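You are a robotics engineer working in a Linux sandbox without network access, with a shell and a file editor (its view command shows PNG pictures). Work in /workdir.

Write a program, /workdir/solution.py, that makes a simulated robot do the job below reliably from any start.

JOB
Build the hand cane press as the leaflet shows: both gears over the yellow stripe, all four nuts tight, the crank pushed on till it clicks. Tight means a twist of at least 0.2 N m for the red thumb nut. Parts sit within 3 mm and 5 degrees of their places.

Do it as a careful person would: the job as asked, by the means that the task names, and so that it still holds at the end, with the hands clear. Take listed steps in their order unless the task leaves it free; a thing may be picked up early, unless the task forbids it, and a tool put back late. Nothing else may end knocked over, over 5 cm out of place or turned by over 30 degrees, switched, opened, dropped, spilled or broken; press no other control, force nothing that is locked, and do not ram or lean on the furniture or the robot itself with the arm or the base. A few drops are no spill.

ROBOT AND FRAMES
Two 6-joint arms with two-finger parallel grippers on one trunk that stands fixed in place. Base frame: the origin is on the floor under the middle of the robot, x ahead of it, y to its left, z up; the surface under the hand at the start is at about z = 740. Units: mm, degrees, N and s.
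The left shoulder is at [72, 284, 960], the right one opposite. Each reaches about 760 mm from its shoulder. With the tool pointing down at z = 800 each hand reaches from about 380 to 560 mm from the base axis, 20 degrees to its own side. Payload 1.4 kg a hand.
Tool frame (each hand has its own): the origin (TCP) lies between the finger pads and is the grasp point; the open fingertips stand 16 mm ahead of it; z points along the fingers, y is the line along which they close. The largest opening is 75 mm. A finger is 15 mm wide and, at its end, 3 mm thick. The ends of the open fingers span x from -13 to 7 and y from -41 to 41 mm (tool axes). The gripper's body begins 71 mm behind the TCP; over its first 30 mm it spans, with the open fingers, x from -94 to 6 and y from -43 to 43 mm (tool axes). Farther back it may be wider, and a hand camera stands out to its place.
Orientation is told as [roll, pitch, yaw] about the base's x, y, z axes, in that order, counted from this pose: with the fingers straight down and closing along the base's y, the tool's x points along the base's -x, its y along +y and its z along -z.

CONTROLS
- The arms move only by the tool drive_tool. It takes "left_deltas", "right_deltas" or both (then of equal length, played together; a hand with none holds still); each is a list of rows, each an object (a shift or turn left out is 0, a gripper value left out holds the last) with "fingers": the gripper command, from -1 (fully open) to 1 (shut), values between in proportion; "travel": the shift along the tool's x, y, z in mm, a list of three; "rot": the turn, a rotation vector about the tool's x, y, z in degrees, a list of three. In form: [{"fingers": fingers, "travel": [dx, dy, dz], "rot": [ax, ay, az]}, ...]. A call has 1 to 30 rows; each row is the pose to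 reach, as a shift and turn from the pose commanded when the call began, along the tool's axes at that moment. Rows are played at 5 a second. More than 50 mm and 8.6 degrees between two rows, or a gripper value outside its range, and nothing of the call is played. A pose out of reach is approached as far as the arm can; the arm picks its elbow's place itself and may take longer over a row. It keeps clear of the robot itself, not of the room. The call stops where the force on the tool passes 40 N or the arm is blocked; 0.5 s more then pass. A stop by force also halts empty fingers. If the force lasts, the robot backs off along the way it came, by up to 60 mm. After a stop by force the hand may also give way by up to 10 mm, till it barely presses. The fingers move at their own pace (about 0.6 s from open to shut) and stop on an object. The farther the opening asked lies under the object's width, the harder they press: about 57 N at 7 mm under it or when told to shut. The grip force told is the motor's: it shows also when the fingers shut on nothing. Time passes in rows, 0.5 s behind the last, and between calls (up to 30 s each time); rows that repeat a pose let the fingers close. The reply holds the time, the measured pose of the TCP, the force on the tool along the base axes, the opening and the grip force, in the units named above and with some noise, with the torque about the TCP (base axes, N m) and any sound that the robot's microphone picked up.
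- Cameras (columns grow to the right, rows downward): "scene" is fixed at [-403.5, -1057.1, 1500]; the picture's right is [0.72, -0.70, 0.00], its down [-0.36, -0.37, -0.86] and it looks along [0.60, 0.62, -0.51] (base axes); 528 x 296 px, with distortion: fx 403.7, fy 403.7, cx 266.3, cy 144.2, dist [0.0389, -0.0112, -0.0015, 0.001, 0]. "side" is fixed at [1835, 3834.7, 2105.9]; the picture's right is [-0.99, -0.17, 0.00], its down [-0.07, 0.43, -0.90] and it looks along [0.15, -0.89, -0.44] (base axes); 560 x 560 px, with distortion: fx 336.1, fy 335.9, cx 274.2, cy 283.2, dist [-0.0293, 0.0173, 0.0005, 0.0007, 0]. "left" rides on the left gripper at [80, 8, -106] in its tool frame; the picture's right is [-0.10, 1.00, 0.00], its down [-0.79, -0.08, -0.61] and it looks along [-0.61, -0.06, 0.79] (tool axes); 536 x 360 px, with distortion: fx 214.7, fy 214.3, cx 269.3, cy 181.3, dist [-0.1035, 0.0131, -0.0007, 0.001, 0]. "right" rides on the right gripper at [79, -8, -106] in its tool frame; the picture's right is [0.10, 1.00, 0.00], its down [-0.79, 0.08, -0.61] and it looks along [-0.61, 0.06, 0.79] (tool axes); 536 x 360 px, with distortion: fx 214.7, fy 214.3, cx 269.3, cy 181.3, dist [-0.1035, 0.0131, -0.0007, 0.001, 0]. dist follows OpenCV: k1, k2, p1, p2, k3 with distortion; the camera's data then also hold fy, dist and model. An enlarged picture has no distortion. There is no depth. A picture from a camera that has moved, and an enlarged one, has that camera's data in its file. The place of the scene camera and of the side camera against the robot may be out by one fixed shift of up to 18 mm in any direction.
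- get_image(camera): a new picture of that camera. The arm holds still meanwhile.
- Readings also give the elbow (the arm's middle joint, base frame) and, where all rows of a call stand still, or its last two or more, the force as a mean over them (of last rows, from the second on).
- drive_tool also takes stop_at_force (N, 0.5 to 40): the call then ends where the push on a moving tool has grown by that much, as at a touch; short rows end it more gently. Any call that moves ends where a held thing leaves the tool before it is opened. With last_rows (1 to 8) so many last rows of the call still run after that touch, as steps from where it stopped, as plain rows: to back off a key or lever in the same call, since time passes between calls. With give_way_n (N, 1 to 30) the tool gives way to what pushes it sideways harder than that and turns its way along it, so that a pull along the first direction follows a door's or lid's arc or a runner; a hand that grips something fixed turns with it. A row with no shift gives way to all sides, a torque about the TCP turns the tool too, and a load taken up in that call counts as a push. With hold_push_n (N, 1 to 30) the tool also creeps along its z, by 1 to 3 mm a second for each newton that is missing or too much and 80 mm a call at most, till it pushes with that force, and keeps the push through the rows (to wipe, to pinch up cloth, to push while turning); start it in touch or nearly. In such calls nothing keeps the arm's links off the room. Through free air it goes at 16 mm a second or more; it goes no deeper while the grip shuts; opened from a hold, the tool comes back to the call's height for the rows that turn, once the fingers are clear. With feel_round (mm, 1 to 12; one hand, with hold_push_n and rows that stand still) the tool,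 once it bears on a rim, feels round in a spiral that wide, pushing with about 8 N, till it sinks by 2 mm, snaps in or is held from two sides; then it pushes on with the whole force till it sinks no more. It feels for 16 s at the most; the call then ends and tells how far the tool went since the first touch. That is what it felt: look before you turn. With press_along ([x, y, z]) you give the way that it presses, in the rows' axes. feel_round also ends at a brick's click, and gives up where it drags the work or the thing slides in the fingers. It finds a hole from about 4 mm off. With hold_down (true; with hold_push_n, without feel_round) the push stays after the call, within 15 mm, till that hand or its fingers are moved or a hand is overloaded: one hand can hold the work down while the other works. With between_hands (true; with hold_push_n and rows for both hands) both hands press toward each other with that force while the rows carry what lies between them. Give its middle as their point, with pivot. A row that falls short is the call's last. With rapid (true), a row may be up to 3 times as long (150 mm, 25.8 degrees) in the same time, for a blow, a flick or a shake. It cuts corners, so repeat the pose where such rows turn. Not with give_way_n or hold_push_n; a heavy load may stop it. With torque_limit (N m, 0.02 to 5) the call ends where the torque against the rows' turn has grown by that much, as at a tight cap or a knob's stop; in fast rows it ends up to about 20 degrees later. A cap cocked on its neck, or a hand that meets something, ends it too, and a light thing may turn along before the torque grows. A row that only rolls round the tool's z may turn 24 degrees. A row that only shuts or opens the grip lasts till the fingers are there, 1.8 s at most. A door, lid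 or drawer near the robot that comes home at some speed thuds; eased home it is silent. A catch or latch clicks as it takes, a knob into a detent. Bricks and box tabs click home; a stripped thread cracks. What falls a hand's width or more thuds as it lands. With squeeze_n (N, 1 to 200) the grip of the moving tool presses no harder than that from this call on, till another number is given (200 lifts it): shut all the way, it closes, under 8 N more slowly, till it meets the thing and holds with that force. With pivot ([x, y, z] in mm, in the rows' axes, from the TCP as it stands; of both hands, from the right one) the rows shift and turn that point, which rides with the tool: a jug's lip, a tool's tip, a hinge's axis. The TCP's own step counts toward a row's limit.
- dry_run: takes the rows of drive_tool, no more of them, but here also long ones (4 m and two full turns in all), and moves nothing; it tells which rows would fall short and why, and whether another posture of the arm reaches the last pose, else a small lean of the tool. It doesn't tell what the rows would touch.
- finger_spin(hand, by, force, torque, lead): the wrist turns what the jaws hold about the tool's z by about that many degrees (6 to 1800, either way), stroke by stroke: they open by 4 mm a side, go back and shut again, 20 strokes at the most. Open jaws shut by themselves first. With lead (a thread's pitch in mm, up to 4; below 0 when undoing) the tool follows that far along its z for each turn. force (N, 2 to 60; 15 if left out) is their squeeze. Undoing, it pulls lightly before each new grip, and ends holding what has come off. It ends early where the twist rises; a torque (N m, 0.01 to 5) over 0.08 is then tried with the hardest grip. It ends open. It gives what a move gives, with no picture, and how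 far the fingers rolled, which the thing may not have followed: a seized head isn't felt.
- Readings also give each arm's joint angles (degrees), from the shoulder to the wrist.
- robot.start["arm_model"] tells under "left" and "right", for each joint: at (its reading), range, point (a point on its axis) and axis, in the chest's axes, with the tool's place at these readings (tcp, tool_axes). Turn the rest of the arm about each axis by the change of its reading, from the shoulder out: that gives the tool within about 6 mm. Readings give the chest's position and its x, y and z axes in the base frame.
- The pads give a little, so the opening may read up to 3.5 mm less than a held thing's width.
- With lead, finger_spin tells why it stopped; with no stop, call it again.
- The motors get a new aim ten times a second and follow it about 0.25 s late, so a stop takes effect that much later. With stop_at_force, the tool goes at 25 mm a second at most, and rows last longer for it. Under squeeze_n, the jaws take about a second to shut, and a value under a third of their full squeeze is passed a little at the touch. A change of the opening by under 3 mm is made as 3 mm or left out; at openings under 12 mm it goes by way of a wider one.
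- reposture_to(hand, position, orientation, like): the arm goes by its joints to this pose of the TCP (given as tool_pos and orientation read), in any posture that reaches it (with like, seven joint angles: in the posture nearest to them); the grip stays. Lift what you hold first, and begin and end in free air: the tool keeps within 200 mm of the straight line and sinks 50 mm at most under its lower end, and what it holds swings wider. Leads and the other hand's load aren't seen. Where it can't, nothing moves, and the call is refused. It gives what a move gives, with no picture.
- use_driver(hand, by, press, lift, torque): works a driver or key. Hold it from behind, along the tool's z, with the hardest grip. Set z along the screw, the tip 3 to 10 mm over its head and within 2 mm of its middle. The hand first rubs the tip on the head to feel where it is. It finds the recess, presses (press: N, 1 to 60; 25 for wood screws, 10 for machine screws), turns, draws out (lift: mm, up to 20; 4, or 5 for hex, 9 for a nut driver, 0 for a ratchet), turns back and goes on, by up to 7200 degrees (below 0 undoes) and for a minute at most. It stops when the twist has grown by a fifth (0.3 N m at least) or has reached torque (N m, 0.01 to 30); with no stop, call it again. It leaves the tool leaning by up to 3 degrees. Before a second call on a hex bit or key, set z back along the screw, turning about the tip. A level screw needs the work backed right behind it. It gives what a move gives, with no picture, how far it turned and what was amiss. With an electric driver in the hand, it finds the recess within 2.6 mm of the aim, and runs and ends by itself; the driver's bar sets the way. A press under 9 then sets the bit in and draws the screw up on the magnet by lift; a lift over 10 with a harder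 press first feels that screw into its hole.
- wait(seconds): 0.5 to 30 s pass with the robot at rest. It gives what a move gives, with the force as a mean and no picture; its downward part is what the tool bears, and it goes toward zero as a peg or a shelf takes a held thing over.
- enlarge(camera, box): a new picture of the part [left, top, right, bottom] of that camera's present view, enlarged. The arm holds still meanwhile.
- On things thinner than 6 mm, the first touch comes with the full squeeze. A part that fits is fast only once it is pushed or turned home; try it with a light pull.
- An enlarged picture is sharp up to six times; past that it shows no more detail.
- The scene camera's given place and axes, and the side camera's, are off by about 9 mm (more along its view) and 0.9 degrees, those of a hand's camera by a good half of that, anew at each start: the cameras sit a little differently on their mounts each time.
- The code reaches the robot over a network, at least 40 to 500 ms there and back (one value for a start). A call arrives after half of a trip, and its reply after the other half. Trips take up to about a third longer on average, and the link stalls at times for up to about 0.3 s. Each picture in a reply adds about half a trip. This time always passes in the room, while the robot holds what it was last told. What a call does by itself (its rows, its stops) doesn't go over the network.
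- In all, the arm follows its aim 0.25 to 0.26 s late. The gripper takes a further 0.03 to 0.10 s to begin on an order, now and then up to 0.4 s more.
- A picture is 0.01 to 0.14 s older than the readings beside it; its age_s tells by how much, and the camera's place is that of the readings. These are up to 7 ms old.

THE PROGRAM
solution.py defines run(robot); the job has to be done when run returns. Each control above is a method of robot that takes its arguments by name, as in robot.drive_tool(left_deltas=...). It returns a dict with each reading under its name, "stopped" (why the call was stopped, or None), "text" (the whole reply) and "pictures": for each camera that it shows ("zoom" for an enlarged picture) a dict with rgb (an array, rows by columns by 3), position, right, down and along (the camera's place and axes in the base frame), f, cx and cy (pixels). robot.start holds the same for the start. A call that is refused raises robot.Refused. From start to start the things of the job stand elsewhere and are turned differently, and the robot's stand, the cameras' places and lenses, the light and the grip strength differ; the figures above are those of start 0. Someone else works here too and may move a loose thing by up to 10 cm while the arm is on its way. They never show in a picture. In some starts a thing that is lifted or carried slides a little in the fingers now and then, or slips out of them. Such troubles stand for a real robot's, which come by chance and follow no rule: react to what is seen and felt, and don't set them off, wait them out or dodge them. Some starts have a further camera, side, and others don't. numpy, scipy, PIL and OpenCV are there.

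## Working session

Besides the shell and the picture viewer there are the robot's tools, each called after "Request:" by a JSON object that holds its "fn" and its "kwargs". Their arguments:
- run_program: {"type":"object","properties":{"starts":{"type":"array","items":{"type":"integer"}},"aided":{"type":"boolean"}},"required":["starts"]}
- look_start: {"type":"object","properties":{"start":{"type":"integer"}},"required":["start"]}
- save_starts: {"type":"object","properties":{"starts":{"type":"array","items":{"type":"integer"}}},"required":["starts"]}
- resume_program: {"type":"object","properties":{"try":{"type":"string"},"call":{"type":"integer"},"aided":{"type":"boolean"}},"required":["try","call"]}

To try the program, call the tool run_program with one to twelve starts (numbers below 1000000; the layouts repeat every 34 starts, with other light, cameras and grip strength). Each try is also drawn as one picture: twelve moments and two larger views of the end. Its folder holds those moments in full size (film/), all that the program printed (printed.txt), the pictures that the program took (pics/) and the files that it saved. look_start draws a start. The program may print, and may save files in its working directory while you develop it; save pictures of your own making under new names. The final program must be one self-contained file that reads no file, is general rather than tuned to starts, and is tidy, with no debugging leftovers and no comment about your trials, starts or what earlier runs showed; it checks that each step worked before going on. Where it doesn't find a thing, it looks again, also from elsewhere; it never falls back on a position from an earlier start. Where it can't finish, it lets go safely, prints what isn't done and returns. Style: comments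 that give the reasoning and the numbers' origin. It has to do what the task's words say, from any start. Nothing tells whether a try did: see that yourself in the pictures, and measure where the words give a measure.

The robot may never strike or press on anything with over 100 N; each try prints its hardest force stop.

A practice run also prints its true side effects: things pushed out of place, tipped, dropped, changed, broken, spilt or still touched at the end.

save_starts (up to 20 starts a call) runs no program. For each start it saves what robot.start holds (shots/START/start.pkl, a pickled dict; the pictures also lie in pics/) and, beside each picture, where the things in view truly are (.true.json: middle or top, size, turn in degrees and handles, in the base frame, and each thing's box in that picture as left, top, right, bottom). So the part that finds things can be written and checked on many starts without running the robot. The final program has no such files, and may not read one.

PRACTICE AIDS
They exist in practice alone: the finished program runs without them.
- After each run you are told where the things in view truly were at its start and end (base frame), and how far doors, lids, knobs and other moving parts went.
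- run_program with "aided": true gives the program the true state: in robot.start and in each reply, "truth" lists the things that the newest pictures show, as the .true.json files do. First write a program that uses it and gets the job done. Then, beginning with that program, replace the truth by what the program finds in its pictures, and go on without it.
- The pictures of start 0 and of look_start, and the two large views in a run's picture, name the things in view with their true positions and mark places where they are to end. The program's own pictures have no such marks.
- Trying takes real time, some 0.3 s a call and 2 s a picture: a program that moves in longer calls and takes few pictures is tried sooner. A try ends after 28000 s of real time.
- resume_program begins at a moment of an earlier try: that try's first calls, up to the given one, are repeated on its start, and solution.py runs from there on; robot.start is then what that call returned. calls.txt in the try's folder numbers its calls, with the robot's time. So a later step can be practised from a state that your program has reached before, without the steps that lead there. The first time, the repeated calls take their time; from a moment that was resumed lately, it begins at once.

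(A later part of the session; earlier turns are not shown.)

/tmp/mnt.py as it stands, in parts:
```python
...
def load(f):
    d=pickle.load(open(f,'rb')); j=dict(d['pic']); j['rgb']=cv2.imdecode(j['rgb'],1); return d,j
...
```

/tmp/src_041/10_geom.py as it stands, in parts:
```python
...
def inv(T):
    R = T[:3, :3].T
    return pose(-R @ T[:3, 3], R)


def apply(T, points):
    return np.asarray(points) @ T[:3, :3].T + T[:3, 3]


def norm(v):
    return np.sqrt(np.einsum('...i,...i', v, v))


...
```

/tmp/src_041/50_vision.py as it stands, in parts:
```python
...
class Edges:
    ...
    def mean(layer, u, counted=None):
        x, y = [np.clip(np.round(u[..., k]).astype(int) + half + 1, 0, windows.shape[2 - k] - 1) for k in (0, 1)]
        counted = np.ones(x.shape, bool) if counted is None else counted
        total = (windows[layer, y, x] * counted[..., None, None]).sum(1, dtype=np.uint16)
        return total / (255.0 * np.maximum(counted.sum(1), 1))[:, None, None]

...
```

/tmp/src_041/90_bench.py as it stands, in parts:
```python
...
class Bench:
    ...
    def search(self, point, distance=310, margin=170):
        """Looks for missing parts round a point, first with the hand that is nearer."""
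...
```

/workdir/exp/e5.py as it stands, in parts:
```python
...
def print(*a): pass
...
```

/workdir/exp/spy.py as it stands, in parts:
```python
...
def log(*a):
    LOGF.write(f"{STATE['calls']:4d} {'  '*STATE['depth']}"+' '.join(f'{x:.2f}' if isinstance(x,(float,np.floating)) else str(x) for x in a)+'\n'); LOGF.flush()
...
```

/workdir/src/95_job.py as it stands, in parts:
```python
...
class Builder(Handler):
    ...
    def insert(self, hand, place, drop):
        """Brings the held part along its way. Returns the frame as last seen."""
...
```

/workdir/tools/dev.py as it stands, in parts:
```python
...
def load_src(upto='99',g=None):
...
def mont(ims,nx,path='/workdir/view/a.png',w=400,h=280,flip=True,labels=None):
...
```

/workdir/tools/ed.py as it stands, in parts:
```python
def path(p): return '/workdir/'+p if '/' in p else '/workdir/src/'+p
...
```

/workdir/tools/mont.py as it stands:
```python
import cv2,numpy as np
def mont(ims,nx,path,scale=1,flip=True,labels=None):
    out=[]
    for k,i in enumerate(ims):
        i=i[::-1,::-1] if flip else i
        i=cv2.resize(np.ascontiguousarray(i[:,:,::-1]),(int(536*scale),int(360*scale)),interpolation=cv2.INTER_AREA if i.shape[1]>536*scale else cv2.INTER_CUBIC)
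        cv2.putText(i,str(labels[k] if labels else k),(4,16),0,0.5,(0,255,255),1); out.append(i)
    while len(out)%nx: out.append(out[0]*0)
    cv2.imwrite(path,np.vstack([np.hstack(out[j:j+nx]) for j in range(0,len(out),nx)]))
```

```bash
cd /workdir && grep -h TRUTH runs/03[67]*/log.txt | tail -400 | grep -oE "(brass|white|black|short|long|clamp|juice|pulp|feed)[a-z-]*\[-?[0-9]+,-?[0-9]+,-?[0-9]+\]" | python3 -c "
import sys,re,collections,numpy as np
D=collections.defaultdict(list)
for l in sys.stdin:
    n,v=l.strip().split('['); v=eval('['+v)
    if abs(v[0])<70 and (abs(v[1])<6 or n=='feed'): D[n].append(v)
for n,v in D.items(): v=np.array(v); print(n,len(v),v.mean(0).round(1),v[:,1].min(),v[:,1].max())
"; grep -h TRUTH runs/0[23]*/log.txt | grep -oE "(brass|white|black|short|long|clamp|juice|pulp|feed)[a-z-]*\[-?[0-9]+,-?[0-9]+,-?[0-9]+\]" | python3 -c "
import sys,re,collections,numpy as np
D=collections.defaultdict(list)
for l in sys.stdin:
    n,v=l.strip().split('['); v=eval('['+v)
    if abs(v[0])<70 and (abs(v[1])<6 or n=='feed'): D[n].append(v)
for n,v in D.items(): v=np.array(v); print(n,len(v),v.mean(0).round(1),collections.Counter(v[:,1].tolist()))
"; awk '$1>=186 && $1<=226' runs/042_start34/log.txt | grep -E "rattle|settle|glide|HELD|BED" | cut -c1-170
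```

```text
juice 621 [-0.3 -0.8 28. ] Counter({-1: 305, 0: 182, -2: 116, 1: 15, 3: 2, 2: 1})
pulp 599 [-0.4 -1.8 28.9] Counter({-1: 203, -2: 197, -3: 132, -4: 29, 1: 19, 0: 19})
brass 1135 [ 2.8 -0.1 59.1] Counter({0: 481, -1: 344, 1: 281, -2: 24, 2: 5})
short 498 [-7.9 -0.2 72.5] Counter({0: 245, -1: 166, 1: 87})
white 891 [  1.7  -0.2 100. ] Counter({0: 505, -1: 254, 1: 103, -2: 23, 2: 6})
long- 361 [ 4.50e+00 -1.00e-01  1.26e+02] Counter({0: 259, -1: 71, 1: 31})
black 614 [ 3.1e+00 -1.0e-01  1.4e+02] Counter({0: 278, -1: 160, 1: 138, -2: 31, 2: 7})
clamp 615 [  5.3  -0.7 161. ] Counter({-1: 332, 0: 145, -2: 84, 1: 44, 2: 10})
feed 140 [ -0.3 -59.2 100. ] Counter({-59: 84, -60: 41, -58: 15})
 188         right settle [ 394.2 -276.4  853.8] miss [-0.5  0.4 -0.2 -0.1 -0.   0.1] F [ 0.5  0.5 -1.1] open 57.40
 188       HELD line_up [  0.1  -0.7 102.7] [ 0.1 -0.1  0.1] F [ 0.5  0.5 -1.1]
 189         right glide [ 394.1 -276.4  843.6] miss [-0.4 -0.  -0.8  0.1  0.  -0.1] F [-0.8  0.8  0.8] open 57.40
 190         right glide [ 394.1 -276.4  833.4] miss [-0.6  0.1 -0.3 -0.  -0.  -0. ] F [0.  0.7 1.7] open 57.40
 191         right glide [ 394.1 -276.4  823.3] miss [-0.1  0.5 -0.4 -0.1  0.   0.1] F [1.7 0.6 1.1] open 57.40
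 192         right glide [ 394.1 -276.3  813.1] miss [-0.4  0.2 -0.3 -0.1  0.   0.1] F [0.1 0.4 0.5] open 57.40
 193         right glide [ 394.1 -276.3  802.9] miss [ 0.   0.1 -0.6 -0.1  0.  -0. ] F [ 0.  -0.2  1.6] open 57.40
 194         right glide [ 394.  -276.3  792.8] miss [-0.4  0.  -0.9 -0.1  0.  -0. ] F [-0.4 -0.4  2.1] open 57.40
 196         right settle [ 394.  -276.2  792.1] miss [-0.2  0.4  0.1  0.   0.  -0.1] F [-0.4 -0.4  2.1] open 57.40
 196       HELD line_up [-0.1 -0.3 42.1] [-0.   0.  -0.1] F [-0.4 -0.4  2.1]
 197         right glide [ 394.  -276.2  783.1] miss [ 0.3 -0.1  1.2  0.1 -0.3  0.2] F [-2.   0.3  1.6] open 57.40
 197     HELD insert [-0.2  0.2 34.4] [0.2 0.3 0.2] F [-2.   0.3  1.6]
 198       right rattle [ 394.  -276.2  778.1] miss [ 2.   0.6  5.4  0.1 -0.7  0.1] F [-1.5 -0.8  2.6] open 57.40
 199       right rattle [ 394.  -276.2  778.1] miss [ 2.  -0.4  5.1  0.1 -0.7 -0. ] F [-7.2 -0.1  3.6] open 57.40
 200       right rattle [ 394.  -276.2  778.1] miss [ 2.7 -0.7  5.9 -0.  -0.7 -0.1] F [2.9 0.9 1.9] open 57.40
 201       right rattle [ 394.  -276.2  778.1] miss [ 2.8 -0.9  5.7 -0.  -0.7 -0.1] F [-4.1  0.7  3.3] open 57.40
 202       right rattle [ 394.  -276.2  778.1] miss [ 1.3  1.3  5.5  0.2 -0.3  0.3] F [-3.3 -1.4  2.2] open 57.40
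 203       right rattle [ 394.  -276.2  778.1] miss [-0.2  2.5  5.5  0.6  0.   0.2] F [-3.4 -1.1  2.8] open 57.40
 204       right rattle [ 394.  -276.2  778.1] miss [-1.4  3.7  5.8  0.9  0.4  0.1] F [-0.3 -1.5  3.2] open 57.40
 205       right rattle [ 394.  -276.2  778.1] miss [ 2.6 -1.   5.3  0.2 -0.6 -0.2] F [-9.9  0.3  3.3] open 57.40
 206       right rattle [ 394.  -276.2  778.1] miss [-1.2  3.3  5.3  1.1  0.2  0.1] F [-1.5 -2.7  4.2] open 57.40
 207       right rattle [ 394.  -276.2  778.1] miss [-1.1 -3.2  6.6 -0.4  0.5  0.1] F [-2.9  0.6  2.9] open 57.40
 208       right rattle [ 394.  -276.2  778.1] miss [ 2.6  2.5  5.   0.8 -0.5  0.2] F [-1.8 -0.7  3.4] open 57.40
 211       right settle [ 393.9 -275.7  785. ] miss [ 1.2  0.7  0.4 -0.1 -0.3  0.2] F [ 4.8  0.3 -1.6] open 57.40
 212     BED 0 0 [ 1.8  0.9  7.5 -0.  -0.2  0.1] [([433.0, -243.0, 774.0], 1)]
 213     right glide [ 395.8 -275.3  797.6] miss [-1.1 -1.1 -0.9 -0.1  0.5  0. ] F [-4.6 -1.2 -1.9] open 57.40
 214     right settle [ 396.8 -279.1  790.1] miss [-0.3 -0.6 -0.2 -0.2  0.1 -0.1] F [ 0.9 -0.6 -0.6] open 57.40
 215     right glide [ 396.8 -279.1  783.1] miss [-0.   0.   1.4  0.2 -0.1 -0.2] F [ 2.6 -0.5  1.7] open 57.40
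 216       right rattle [ 396.8 -279.   778.1] miss [ 0.9 -0.7  6.1 -0.  -0.1  0.2] F [-3.7 -0.9  3.6] open 57.40
 217       right rattle [ 396.8 -279.   778.1] miss [ 3.2 -1.7  5.2 -0.1 -0.7  0.1] F [-2.1 -0.6  4.5] open 57.40
 218       right rattle [ 396.8 -279.   778.1] miss [ 5.9 -4.2  5.  -0.5 -1.2  0. ] F [-5.4  0.1  2.9] open 57.40
 219       right rattle [ 396.8 -279.   778.1] miss [ 8.6 -6.4  5.1 -1.2 -1.8 -0. ] F [-4.1  0.   5.9] open 57.40
 220       right rattle [ 396.8 -279.   778.1] miss [ 5.3 -2.5  4.5 -0.4 -1.1 -0.1] F [-0.1 -1.9  4.3] open 57.40
 221       right rattle [ 396.8 -279.   778.1] miss [ 2.2 -1.4  4.7 -0.1 -0.7 -0. ] F [-1.9 -1.9  5. ] open 57.40
 222       right rattle [ 396.8 -279.   778.1] miss [ 0.5  1.3  4.8  0.4 -0.2 -0.1] F [ 0.  -2.2  5.5] open 57.40
 223       right rattle [ 396.8 -279.   778.1] miss [ 8.2 -6.7  4.4 -1.3 -1.9 -0.1] F [-8.7  0.2  4.8] open 57.40
 224       right rattle [ 396.8 -279.   778.1] miss [-1.2  1.5  5.1  0.5  0.3  0.1] F [-4.2 -3.2  5.6] open 57.40
 225       right rattle [ 396.8 -279.   778.1] miss [-1.3 -3.4  5.7 -0.4  0.5  0.2] F [0.2 1.7 4.9] open 57.40
 226       right rattle [ 396.8 -279.   778.1] miss [ 3.5  0.8  4.8  0.2 -0.7  0.2] F [-4.9 -0.7  4. ] open 57.40
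```

```bash
cd /workdir && awk '$1>=170 && $1<=212' runs/042_start39/log.txt | grep -E "rattle|settle|glide|HELD|BED" | cut -c1-150;  awk '$1>=315 && $1<=335' runs/042_start39/log.txt | grep -E "best|fit |check" | cut -c1-150
```

```text
 170         left glide [439.4  91.5 831.8] miss [ 1.7 -0.7  1.8 -0.1 -0.1  0.2] F [ 0.2 -0.5  1.8] open 57.40
 171         left glide [439.3  91.5 821.6] miss [ 1.4 -0.8  1.7 -0.2 -0.3 -0.1] F [-0.8 -0.3  1. ] open 57.40
 172         left glide [439.3  91.4 811.4] miss [ 2.  -0.5  1.7 -0.2 -0.3  0.3] F [1.2 0.  1.7] open 57.40
 173         left glide [439.2  91.3 801.3] miss [ 1.7 -0.4  0.5 -0.  -0.   0. ] F [-0.9  0.7  1.2] open 57.40
 174         left glide [439.2  91.3 791.1] miss [ 2.5 -0.8  1.8 -0.2 -0.3  0. ] F [ 0.7 -0.1  1.3] open 57.40
 179         left settle [438.9  90.7 791.1] miss [ 0.5 -0.9  2.9 -0.3 -0.4  0.2] F [ 6.5 -5.  -1.8] open 57.40
 179       HELD line_up [ 1.   0.7 45.1] [ 0.4 -0.3  0.2] F [ 6.5 -5.  -1.8]
 180         left glide [438.9  90.7 782.1] miss [-0.  -0.8  1.5 -0.2 -0.2 -0.1] F [ 0.5 -1.   0.7] open 57.40
 180     HELD insert [ 0.8 -0.1 34.6] [ 0.2 -0.2 -0.1] F [ 0.5 -1.   0.7]
 181       left rattle [438.9  90.7 777.1] miss [-0.6 -0.6  0.5  0.   0.1 -0.1] F [-1.3  1.7  0.8] open 57.40
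 182       left rattle [438.9  90.7 777.1] miss [ 1.  -0.7  0.4  0.  -0.3  0.1] F [-2.8  1.   0.6] open 57.40
 183       left rattle [438.9  90.7 777.1] miss [ 1.3  0.4  0.3  0.1 -0.4  0.4] F [-7.1  3.4  0.8] open 57.40
 184       left rattle [438.9  90.7 777.1] miss [ 1.7  0.6  0.2  0.1 -0.5  0.5] F [-7.7  3.   1.8] open 57.40
 185       left rattle [438.9  90.7 777.1] miss [-1.2 -0.9  0.4  0.1  0.5 -0.2] F [ 0.1 -0.8  2.8] open 57.40
 186       left rattle [438.9  90.7 777.1] miss [-4.7 -1.   0.5  0.1  0.8  0. ] F [0.4 0.6 2. ] open 57.40
 187       left rattle [438.9  90.7 777.1] miss [-5.  -0.8  0.5  0.1  0.8  0. ] F [ 1.7 -0.7  1.2] open 57.40
 188       left rattle [438.9  90.7 777.1] miss [ 1.9  1.3  0.3  0.3 -0.3  0.4] F [-7.4  2.5  1.4] open 57.40
 189       left rattle [438.9  90.7 777.1] miss [-5.  -0.6  0.4  0.2  0.9 -0.1] F [-0.4  1.4  1.6] open 57.40
 190       left rattle [438.9  90.7 777.1] miss [-1.2 -4.5  0.4 -0.6 -0.3 -0.2] F [-0.7  2.7  1.1] open 57.40
 191       left rattle [438.9  90.7 777.1] miss [-0.9  3.9  0.7  1.   0.3  0.3] F [-2.4  0.   1.7] open 57.40
 194       left settle [437.4  90.4 778.5] miss [ 1.4 -0.6  2.3 -0.3 -0.1 -0.1] F [-1.6  1.5 -0.4] open 57.40
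 195     BED 0 0 [ 0.3 -1.2  4.  -0.3 -0.1 -0.1] [([442.0, 40.0, 772.0], 1)]
 196     left glide [439.3  89.5 792.9] miss [-1.  -0.6 -2.4  0.4  0.4 -0.2] F [ 0.8  0.4 -3.6] open 57.40
 198     left settle [442.9  90.8 789.1] miss [-0.2 -1.3 -1.2 -0.1  0.2 -0.2] F [ 7.8 -5.8 -1.2] open 57.40
 199     left glide [442.9  90.8 782.1] miss [ 1.   0.4  1.4 -0.2 -0.3 -0. ] F [ 4.1 -3.1  1.4] open 57.40
 200       left rattle [442.9  90.7 777.1] miss [ 0.7 -0.6  5.5  0.  -0.5  0.2] F [-0.5  0.9  3.7] open 57.40
 201       left rattle [442.9  90.7 777.1] miss [ 4.5 -0.7  5.5  0.2 -1.3  0.6] F [-2.2  0.4  3. ] open 57.40
 202       left rattle [442.9  90.7 777.1] miss [ 7.6 -0.3  5.2  0.1 -2.2  0.6] F [-2.5  0.6  2.3] open 57.40
 203       left rattle [442.9  90.7 777.1] miss [14.2 -0.1  5.1 -0.2 -3.4  0.7] F [ 0.6 -0.5  3.2] open 57.40
 204       left rattle [442.9  90.7 777.1] miss [ 1.5  1.3  5.3  0.4 -0.9  0.3] F [-0.2  0.6  2.7] open 57.40
 205       left rattle [442.9  90.7 777.1] miss [-1.1  0.5  5.5  0.5 -0.2 -0. ] F [-4.3  4.2  2.9] open 57.40
 206       left rattle [442.9  90.7 777.1] miss [-2.9 -0.   6.   0.4  0.3  0.2] F [ 3.7 -2.6  5.3] open 57.40
 207       left rattle [442.9  90.7 777.1] miss [15.5  1.   4.9 -0.2 -3.5  0.8] F [-9.   5.8  1.2] open 57.40
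 208       left rattle [442.9  90.7 777.1] miss [-3.   0.   5.7  0.5  0.5  0.2] F [ 3.6 -1.3  4. ] open 57.40
 209       left rattle [442.9  90.7 777.1] miss [ 2.2 -4.5  5.3 -0.6 -0.9 -0.1] F [0.7 0.7 3.6] open 57.40
 210       left rattle [442.9  90.7 777.1] miss [ 1.8  4.3  5.5  0.9 -0.6  0.2] F [-0.7 -1.2  4.1] open 57.40
 211       left rattle [442.9  90.7 777.1] miss [ 2.3  1.8  5.7  0.4 -0.9  0.2] F [ 4.2 -3.9  2.8] open 57.40
 212       left rattle [442.9  90.7 777.1] miss [ 2.8  0.6  5.3  0.5 -1.2  0.7] F [-5.7  4.   3.8] open 57.40
 319   check_place left pan>[ 0.  0. 28.]
 320       fit ['frame'] 0.71 956 [-1.6 -1.5  3.1 -0.4  0.2 -0.3]
 321     best pan 0.57 0.36 [-0.4 -0.9 -1.3 -1.1 -0.1  0.2]
 321     best pan 0.81 0.48 [ 2.3  2.4  3.3  4.2 -4.2  1.3]
 321     best pan 0.80 0.50 [0.3 1.3 2.5 1.2 0.9 0.8]
 323       fit ['frame'] 0.73 1177 [-0.8 -0.7  0.5 -0.4  0.2  0. ]
 324     best pan 0.56 0.44 [ 0.8 -0.7 -0.5 -2.3  3.5 -1.9]
 324     best pan 0.84 0.53 [ 1.8  2.5  1.4  1.9 -6.   1.2]
 324     best pan 0.83 0.52 [ 0.   1.9  1.7 -0.3 -1.   0.2]
 326       fit ['frame'] 0.74 1111 [-1.1 -1.9  1.1 -0.3  0.  -0.3]
 327     best pan 0.59 0.54 [ 3.3  0.1 -0.  -2.8 -1.3 -1.5]
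 327     best pan 0.85 0.59 [ 3.   1.4 -0.5  0.7 -6.5  0.7]
 327     best pan 0.85 0.58 [ 0.4  1.2  1.5  0.4 -1.6  0.5]
 329       fit ['frame'] 0.71 1120 [-1.2 -0.2  1.  -0.3  0.1 -0.1]
 330     best pan 0.64 0.25 [-2.  -0.8 -1.6  0.9  2.5  2.3]
 330     best pan 0.71 0.35 [ 1.3  0.9  0.6  0.6  1.9 -0. ]
 330   check_place -> None
```

```bash
cd /workdir && python3 - <<'E'
import glob,re,collections,json
for r in ('026','029','030','031','032','034','036','037','038','039'):
    out=[]
    for f in sorted(glob.glob(f'runs/{r}_*/log.txt')):
        L=[l for l in open(f) if 'TRUTH' in l and 'pulp' in l and 'juice' in l]
        if L:
            p=re.search(r'juice(\[.*?\])',L[-1]).group(1); s=re.search(r'pulp(\[.*?\])',L[-1]).group(1); out.append(p+s)
    print(r,' '.join(out))
f=sorted(glob.glob('shots/*/pics/*scene*.true.json'))[0]; T=json.load(open(f)); print(type(T), T.keys() if isinstance(T,dict) else len(T)); print(str(T)[:900])
E
grep -E "STAND|SIDES|MISHAP|TOPP" runs/042_start143/log.txt | cut -c1-200
```

```text
026 [-1,-2,28][0,-3,29] [-2,-1,28][-3,-2,29] [-1,-1,28][-1,-2,29] [-1,1,28][-1,-1,29] [-2,-1,28][-1,-2,29] [1,-1,28][0,-3,29] [-2,0,28][-2,-2,29] [-1,0,28][-1,-1,29] [0,-1,28][0,-2,29]
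029 [0,-1,28][-1,-2,29] [1,-1,28][1,-2,29] [1,-1,28][2,-2,29] [0,-1,28][-2,-1,29] [2,0,28][1,-2,29] [-2,-2,28][-2,-2,29] [-2,-1,28][0,1,29] [-1,-1,28][1,-1,29] [0,0,28][-2,-1,29] [-1,-1,28][-1,-1,29]
030 [0,-1,28][1,-3,29] [1,-1,28][1,-3,29] [0,0,28][0,0,29] [0,0,28][0,-2,29] [0,-2,28][0,-1,29] [1,0,28][0,-1,29] [0,0,28][-1,-1,29] [1,0,28][0,-1,29] [0,-2,28][-1,-1,29] [0,0,28][0,-1,29]
031 
032 
034 
036 
037 
038 
039 
<class 'dict'> dict_keys(['time_s', 'things'])
{'time_s': 0.0, 'things': [{'name': 'short-shafted roller', 'centre': [718.0, -128.0, 780.0], 'size': [53.0, 53.0, 172.0], 'yaw': -168.0, 'tilt': 90, 'foot_top_z': [753.0, 806.0], 'box': [299, 96, 320, 122]}, {'name': 'hand press frame', 'centre': [532.0, -334.0, 831.0], 'size': [200.0, 160.0, 182.0], 'yaw': -135.0, 'tilt': 0, 'foot_top_z': [740.0, 922.0], 'box': [295, 100, 347, 173]}, {'name': 'long-shafted roller', 'centre': [786.0, -189.0, 780.0], 'size': [53.0, 53.0, 197.0], 'yaw': -170.0, 'tilt': 90, 'foot_top_z': [753.0, 806.0], 'box': [320, 94, 343, 123]}, {'name': 'juice pan', 'centre': [683.0, -36.0, 761.0], 'size': [108.0, 58.0, 26.0], 'yaw': -124.0, 'tilt': 0, 'foot_top_z': [748.0, 774.0], 'box': [278, 102, 297, 120]}, {'name': 'pulp strainer', 'centre': [608.0, -147.0, 758.0], 'size': [98.0, 48.0, 21.0], 'yaw': -124.0, 'tilt': 0, 'foot_top_z': [748.0, 769.0], 'box': [286, 121
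  52 STAND 6.04
  69 SIDES 0 [('clamp bridge', [614.0, -130.0, 755.0], 0), ('clamp bridge', [616.0, -190.0, 755.0], 0)]
  69 MISHAP lies flat
  69 STAND 7.04
  86 SIDES 0 [('clamp bridge', [614.0, -130.0, 755.0], 0), ('clamp bridge', [617.0, -175.0, 755.0], 0)]
  86 MISHAP lies flat
  86 STAND 7.00
 103 SIDES 0 [('clamp bridge', [614.0, -130.0, 755.0], 0), ('clamp bridge', [620.0, -162.0, 755.0], 0)]
 103 MISHAP lies flat
 144 STAND inf
```

```bash
cd /workdir && python3 - <<'E'
import glob,re,numpy as np
n=0
for f in sorted(glob.glob('runs/0[23]*/log.txt')):
    L=open(f).read().split('\n'); cur=None
    for l in L:
        if 'check_place' in l and '->' not in l: cur=[l.split()[2:4],[]]
        elif cur and ('check_place ->' in l or 'MISHAP' in l):
            n+=1; views={}
            for c,s,sh,g in cur[1]: views.setdefault(c,[]).append((s,sh,g))
            V=[]
            for c,v in views.items():
                s,sh,g=v[-1]
                if s>0.62 and sh>0.25: V.append((s,round(np.linalg.norm(g[:3]+(np.array([0,0,5]) if len(v)>1 else 0)),1),round(np.linalg.norm(g[3:]),1)))
            if len(V)>2 or 'MISHAP' in l: print(f[5:-8],cur[0][1][:6],V,l[-20:] if 'MISHAP' in l else '')
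            cur=None
        elif cur and ' best ' in l:
            m=re.match(r'\s*(\d+)\s+best [a-z ]+ ([\d.]+) ([\d.]+) \[(.*)\]',l)
            if m: cur[1].append((m[1],float(m[2]),float(m[3]),np.array(m[4].split(),float)))
print(n)
E
```

```text
026_start6 pan>[ [(0.85, np.float64(5.0), np.float64(3.7)), (0.81, np.float64(3.3), np.float64(5.8)), (0.85, np.float64(4.3), np.float64(6.2))] 
029_start35 crank> [(0.74, np.float64(3.4), np.float64(1.6)), (0.77, np.float64(3.2), np.float64(1.4)), (0.77, np.float64(3.7), np.float64(1.1))] 
029_start37 crank> [(0.69, np.float64(5.3), np.float64(4.2)), (0.75, np.float64(3.4), np.float64(0.6)), (0.78, np.float64(3.2), np.float64(0.6)), (0.74, np.float64(2.5), np.float64(0.5))] 
029_start39 crank> [(0.8, np.float64(4.4), np.float64(1.0)), (0.78, np.float64(4.4), np.float64(0.5)), (0.78, np.float64(3.3), np.float64(0.5)), (0.77, np.float64(4.3), np.float64(0.4))] 
030_start34 pan>[ [(0.84, np.float64(5.5), np.float64(4.0)), (0.84, np.float64(5.1), np.float64(5.8)), (0.69, np.float64(1.4), np.float64(1.3))] 
030_start34 long [(0.86, np.float64(3.1), np.float64(1.5)), (0.9, np.float64(3.1), np.float64(1.2)), (0.93, np.float64(0.5), np.float64(1.1))] 
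404
```

```bash
cd /workdir && cat > /tmp/t3.py <<'E'
import sys; sys.path.insert(0,'/workdir/tools')
from dev import *
g=load_src('99',globals())
for run in sorted(glob.glob('/workdir/runs/042*'))+sorted(glob.glob('/workdir/runs/0[23][069]_*')):
    run=run.split('/')[-1]; last=None
    for f in sorted(glob.glob(f'/workdir/runs/{run}/ov/*.pkl')):
        d=pickle.load(open(f,'rb'))
        if d['kind']=='pan' and d['where']=='check_hold': last=d
        if d['where']=='check_place' or (last and d['kind']=='strainer'): break
    if last is None: continue
    T=inv(last['held']); tips=apply(T,[(x,y,16) for x in (-6,6) for y in (-30,30)])
    print(run,last['side'],'tcp',T[:3,3].round(1),'z',T[:3,2].round(2),'tip x',tips[:,0].round(0)[::2],'above bottom',(tips[:,2].min()+13.3).round(1))
E
python3 /tmp/t3.py; python3 - <<'E'
import sys; sys.path.insert(0,'/workdir/tools')
from dev import *
ims=[cv2.imread(f'/workdir/runs/042_start{s}/ov/{n:04d}.jpg')[:,:,::-1] for s,n in ((34,195),(34,196),(34,212),(34,374))if os.path.exists(f'/workdir/runs/042_start{s}/ov/{n:04d}.jpg')]
print(sorted(os.listdir('/workdir/runs/042_start34/ov'))[-70::2])
E
```

```text
042_start102 -1 tcp [44.2 -0.1  6.1] z [ 0.02  0.   -1.  ] tip x [39. 51.] above bottom 3.2
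042_start107 1 tcp [-44.    0.3   9.2] z [-0.02  0.01 -1.  ] tip x [-38. -50.] above bottom 6.2
042_start34 -1 tcp [45.5  0.4 11.2] z [ 0.06 -0.02 -1.  ] tip x [40. 52.] above bottom 7.5
042_start39 1 tcp [-45.1  -0.3   6.8] z [-0.02 -0.01 -1.  ] tip x [-39. -51.] above bottom 3.7
042_start89 1 tcp [-44.2  -0.3   3.2] z [-0.01  0.01 -1.  ] tip x [-39. -51.] above bottom 0.2
042_start90 1 tcp [-44.7  -0.3   5.5] z [ 0.05  0.02 -1.  ] tip x [-38. -50.] above bottom 1.9
042_start93 1 tcp [-45.6   0.3   6. ] z [-0.02 -0.   -1.  ] tip x [-41. -53.] above bottom 3.1
042_start94 1 tcp [-44.7   0.2   5.1] z [ 0.01  0.03 -1.  ] tip x [-39. -51.] above bottom 1.6
026_start11 1 tcp [-39.6   0.3   3.3] z [-0.02 -0.02 -1.  ] tip x [-34. -46.] above bottom -0.2
026_start13 1 tcp [-45.   -0.    3.4] z [ 0.01  0.02 -1.  ] tip x [-39. -51.] above bottom -0.1
026_start14 1 tcp [-45.9   0.1   6. ] z [-0.02  0.02 -1.  ] tip x [-41. -53.] above bottom 2.6
026_start15 1 tcp [50.9 -0.9  3.4] z [-0.66  0.02 -0.75] tip x [36. 45.] above bottom 0.0
026_start16 1 tcp [-42.5   0.5   5.5] z [-0.03 -0.02 -1.  ] tip x [-38. -50.] above bottom 2.0
026_start18 1 tcp [-42.9   0.1   5.2] z [ 0.    0.02 -1.  ] tip x [-37. -49.] above bottom 2.0
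026_start19 1 tcp [-44.1  -0.1   5.3] z [-0.01  0.02 -1.  ] tip x [-38. -50.] above bottom 1.9
026_start6 1 tcp [-46.1  -0.    4.4] z [ 0.03  0.01 -1.  ] tip x [-40. -52.] above bottom 1.1
026_start7 1 tcp [-45.    0.2   5.5] z [ 0.01  0.   -1.  ] tip x [-39. -51.] above bottom 2.6
026_start8 1 tcp [-43.5   0.6   9.3] z [-0.01  0.03 -1.  ] tip x [-38. -50.] above bottom 5.5
029_start35 1 tcp [-45.6   0.3   5.3] z [-0.02  0.01 -1.  ] tip x [-40. -52.] above bottom 2.2
029_start36 1 tcp [-48.    0.3   5.8] z [-0.04  0.01 -1.  ] tip x [-43. -55.] above bottom 2.8
029_start37 1 tcp [-44.    0.3   7.2] z [-0.01  0.01 -1.  ] tip x [-38. -50.] above bottom 4.2
029_start38 1 tcp [-43.2   0.4   9. ] z [-0.02  0.02 -1.  ] tip x [-38. -50.] above bottom 5.6
029_start39 1 tcp [-46.5   1.3   7.6] z [-0.06  0.04 -1.  ] tip x [-42. -54.] above bottom 3.4
029_start43 1 tcp [-44.1   0.2   6.4] z [-0.03  0.02 -1.  ] tip x [-39. -51.] above bottom 3.0
029_start44 1 tcp [-42.6  -0.    5. ] z [-0.01  0.03 -1.  ] tip x [-37. -49.] above bottom 1.3
029_start46 1 tcp [-45.2  -0.    5.8] z [-0.    0.01 -1.  ] tip x [-40. -52.] above bottom 2.8
029_start51 1 tcp [-45.8  -0.4   7.7] z [-0.03  0.01 -1.  ] tip x [-40. -52.] above bottom 4.6
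029_start55 1 tcp [-41.6  -0.2   3.7] z [ 0.   -0.01 -1.  ] tip x [-36. -48.] above bottom 0.7
030_start34 -1 tcp [46.6  0.5  9.4] z [ 0.05 -0.   -1.  ] tip x [41. 53.] above bottom 6.4
030_start54 1 tcp [-40.   -0.1   6.1] z [-0.02 -0.   -1.  ] tip x [-34. -46.] above bottom 3.2
030_start56 1 tcp [-46.4   0.    4.4] z [-0.03  0.   -1.  ] tip x [-41. -53.] above bottom 1.4
030_start57 1 tcp [-44.5  -0.    6.4] z [ 0.    0.02 -1.  ] tip x [-38. -50.] above bottom 3.2
030_start58 1 tcp [-45.    0.2   6.6] z [-0.02  0.   -1.  ] tip x [-40. -52.] above bottom 3.7
030_start59 1 tcp [-46.5   0.1   4.3] z [-0.02  0.02 -1.  ] tip x [-41. -53.] above bottom 0.9
030_start60 1 tcp [-42.7   0.2   5. ] z [-0.01  0.01 -1.  ] tip x [-37. -49.] above bottom 2.0
030_start61 1 tcp [-46.   -0.2   7.6] z [ 0.04 -0.02 -1.  ] tip x [-40. -52.] above bottom 4.0
030_start62 1 tcp [-43.2  -0.    7.1] z [-0.01  0.01 -1.  ] tip x [-37. -49.] above bottom 4.1
030_start63 1 tcp [-47.2   0.1   5.4] z [-0.01  0.03 -1.  ] tip x [-42. -54.] above bottom 1.9
036_start83 1 tcp [-43.4   0.1  10.1] z [-0.02  0.04 -1.  ] tip x [-38. -50.] above bottom 6.0
036_start88 1 tcp [-42.1  -0.2   3.8] z [-0.03  0.01 -1.  ] tip x [-36. -48.] above bottom 0.5
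['0158.jpg', '0165.jpg', '0170.jpg', '0172.jpg', '0173.jpg', '0175.jpg', '0176.jpg', '0186.jpg', '0187.jpg', '0195.jpg', '0196.jpg', '0212.jpg', '0249.jpg', '0289.jpg', '0326.jpg', '0364.jpg', '0369.jpg', '0374.jpg', '0375.jpg', '0377.jpg', '0378.jpg', '0380.jpg', '0381.jpg', '0383.jpg', '0384.jpg', '0386.jpg', '0391.jpg', '0393.jpg', '0394.jpg', '0396.jpg', '0397.jpg', '0408.jpg', '0409.jpg', '0419.jpg', '0420.jpg']
```

```bash
cd /workdir && python3 - <<'E'
import sys; sys.path.insert(0,'/workdir/tools')
from dev import *
ims=[cv2.imread(f'/workdir/runs/042_start{s}/ov/{n:04d}.jpg')[:,:,::-1] for s,n in ((34,195),(34,196),(34,212),(34,364))]
mont(ims,2,w=640,h=450,flip=False)
E
for s in 34 102; do grep -E "rattle" runs/042_start$s/log.txt | python3 -c "
import sys,re,numpy as np
c=np.sqrt(.5); out=[]; t0=None
for l in sys.stdin:
    v=[np.array(x.split(),float) for x in re.findall(r'\[(.*?)\]',l)]
    t0=v[0] if t0 is None else t0
    d=v[0]+v[1][:3]-t0; out.append((round(-c*(d[0]+d[1]),1),round(c*(d[0]-d[1]),1),round(d[2],1),v[1][5]))
o=np.array(out); o=o[np.argsort(o[:,1])]; print(o[(o[:,1]>-5)&(o[:,1]<3)].tolist())
"; done
```

```text
Traceback (most recent call last):
  File "<string>", line 7, in <module>
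    d=v[0]+v[1][:3]-t0; out.append((round(-c*(d[0]+d[1]),1),round(c*(d[0]-d[1]),1),round(d[2],1),v[1][5]))
      ~^^^
IndexError: list index out of range
Traceback (most recent call last):
  File "<string>", line 7, in <module>
    d=v[0]+v[1][:3]-t0; out.append((round(-c*(d[0]+d[1]),1),round(c*(d[0]-d[1]),1),round(d[2],1),v[1][5]))
      ~^^^
IndexError: list index out of range
```

View /workdir/view/a.png

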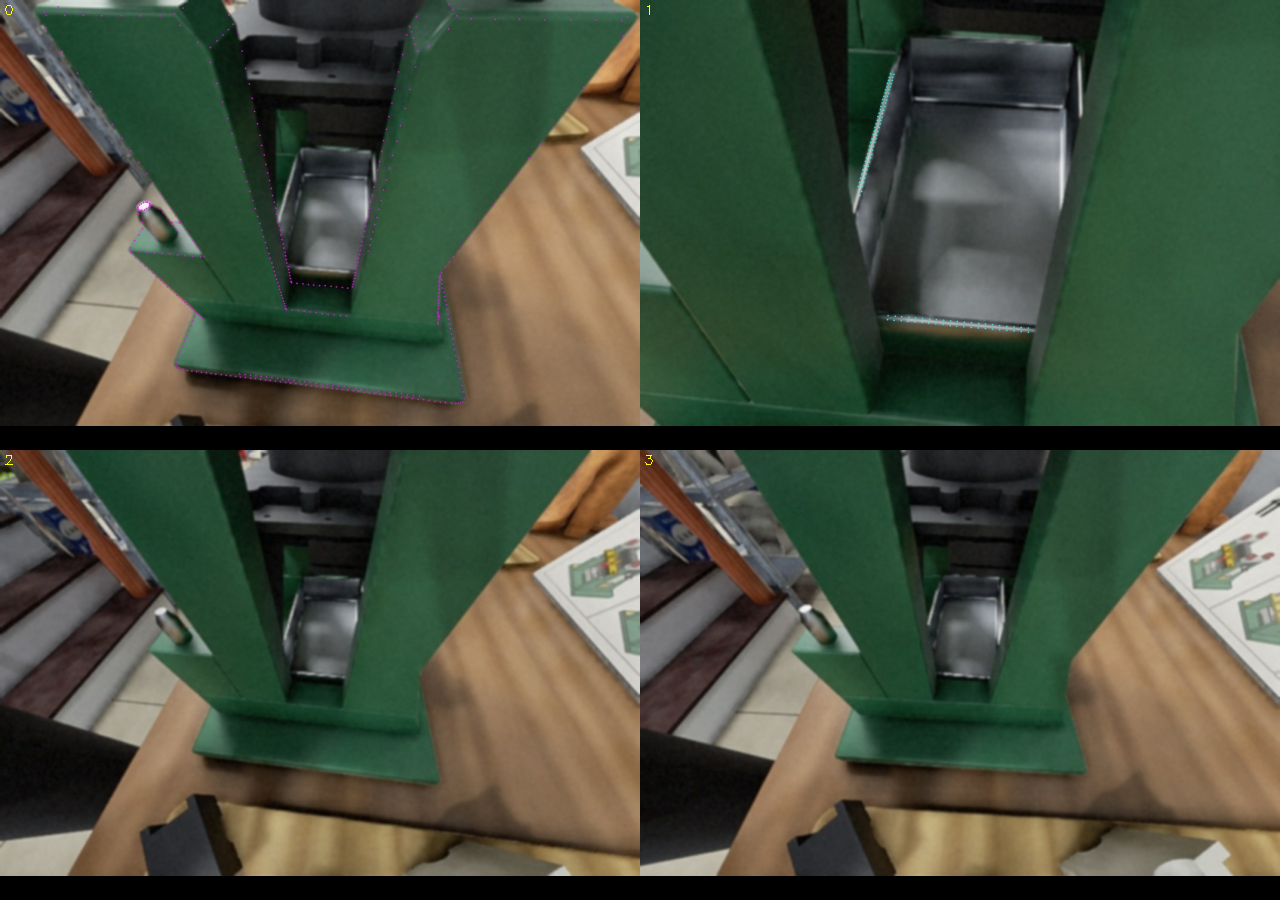

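```bash
cd /workdir && cat > /tmp/t4.py <<'E'
import sys,re,numpy as np
for s,yaw in ((34,-135),(102,-136),(39,-90),(89,-85),(90,-86)):
    a=np.radians(yaw); X=np.array([np.cos(a),np.sin(a),0]); Y=np.array([-np.sin(a),np.cos(a),0]); t0=None; row=[]
    print('==',s)
    for l in open(f'/workdir/runs/042_start{s}/log.txt'):
        if ' rattle [' in l:
            v=[np.array(x.split(),float) for x in re.findall(r'\[(.*?)\]',l)]
            t0=v[0] if t0 is None else t0
            d=v[0]+v[1][:3]-t0; row.append(f'{d@Y:.1f}'+('v' if d[2]<3 else ''))
        if ' BED ' in l: print(l.split()[2:4],' '.join(row[:20])); row=[]
E
python3 /tmp/t4.py
```

```text
== 34
['0', '0'] 1.0 1.7 2.4 2.6 0.0 -1.9 -3.6 2.5 -3.2 1.5 0.1
['4', '0'] 5.1 7.4 11.1 14.6 9.5 6.5 3.4 14.5 2.1 5.4 5.9 6.5 7.6 9.8 15.1 9.4 5.1 3.3 15.8 1.6
['-4', '0'] -1.4 2.0 6.3 11.0 2.0 -2.0 -4.2 9.6 -3.0 2.4 2.5 1.8 4.0 7.8 10.5 1.9 -0.6 -2.9 9.7 -4.7
['3', '3'] 5.5 9.2 12.6 16.9 8.4 5.0 2.9 16.1 3.0 6.2 5.7 7.9 9.3 13.7 16.3 9.4 6.4 2.4 16.7 1.0
['-6', '-3'] -6.4 -1.4 2.2 6.6 -2.1 -4.6 -6.9 7.6 -5.9 -3.2 -2.6 -2.0 0.6 3.7 7.8 -1.3 -5.2 -5.9 6.2 -6.0
['5', 'None'] 4.7
== 102
['0', '0'] 2.8 6.3 9.8 13.3 5.4 2.3 0.1 13.3 -0.1 5.9 5.1 5.7 7.7 11.0 13.8 5.9 2.8 -0.4 13.8 -0.8
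['4', '0'] 6.5 9.1 11.0 13.3 9.7 5.7 2.1 16.6 3.1 8.2 7.8 7.8 9.2 11.5 14.6 10.0 3.7 2.0 16.5 1.3
['-4', '0'] -0.9 2.9 8.4 11.9 2.2 0.1 -3.8 1.0 -5.3 -0.0 1.1
['3', '3'] 7.0 9.3 13.3 16.3 12.0 8.4 4.2 16.1 11.0 11.4 10.4
['-6', '-3'] -5.4 -2.4 2.0 7.3 -0.6 -3.8 -4.7 5.6 -6.2 -3.4 -3.0 -2.4 0.7 4.0 8.3 0.9 -2.8 -6.5 6.9 -6.3
['5', 'None'] 5.7
== 39
['0', '0'] -0.6v 1.0v 1.3v 1.7v -1.2v -4.7v -5.0v 1.9v -5.0v -1.2v -0.9v
['4', '0'] 4.7 8.5 11.6 18.2 5.5 2.9 1.1 19.5 1.0 6.2 5.8 6.3 6.8 11.9 18.6 7.3 1.9 -1.7 20.4 0.9
['-4', '0'] -4.7 -3.5 0.9v 1.4v -4.5v -4.8v -5.4v 1.2v -5.3v -2.3v -3.3v
['3', '3'] 0.8 2.3 9.6 16.1 4.8 1.3 -1.8 13.4 -2.2 0.8 1.0 1.6 4.8 9.8 12.9 5.9 1.3 -3.3 14.2 -1.3
['-6', '-3'] -3.9 -2.7 -2.4 9.6 1.5 -3.2v -3.9v 1.9v -4.1v -1.1v -1.3v
['5', 'None'] 6.0
== 89
['0', '0'] -2.4v 0.7v 0.9v 1.4v -3.2v -4.2v -4.5v 1.3v -5.0v -1.2v -1.5v
['4', '0'] 3.4 8.3 13.5 20.7 7.6 2.5 0.2 20.8 1.9 6.1 6.4 6.5 9.5 13.8 20.7 11.5 8.1 0.7 21.0 1.4
['-4', '0'] -4.8 -4.0 0.8v 1.0v -4.1v -4.7v -5.1v 1.3v -5.1v -2.6v -3.5v
['3', '3'] 1.6 7.0 10.2 17.6 7.3 1.8 0.8 20.2 -1.0 4.2 3.9 4.3 6.1 11.1 15.0 5.4 2.3 -0.2 16.5 -2.1
['-6', '-3'] -2.0 -1.3 7.1 15.1 6.0 1.4 -0.3 14.9 -0.2 1.6 1.2 1.8 2.7 5.7 12.3 3.2 0.1 -0.3 15.9 -0.1
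['5', 'None'] 5.0
== 90
['0', '0'] 0.8 3.5 8.8 14.9 5.6 -0.3 -4.6v 2.3v -4.4v -2.4v -1.7v
['4', '0'] 3.6 5.5 9.7 15.1 8.2 4.7 0.1 18.0 1.4 3.6 4.0 4.3 6.9 10.3 15.5 6.8 2.7 -1.2 19.2 2.0
['-4', '0'] -4.0 -3.7 -1.7 8.7 0.2 -4.4v -4.8v 1.9v -5.2v -3.1v -2.3v
['3', '3'] 1.5 1.8 2.3 2.7 0.9 0.1 -0.8 2.7 -0.5 1.0 0.8
['-6', '-3'] -5.7 -5.2 -4.4 -3.5 -5.9 -6.8 -12.7 -8.4 -14.0 -12.7 -11.5
['5', 'None'] 5.7
```

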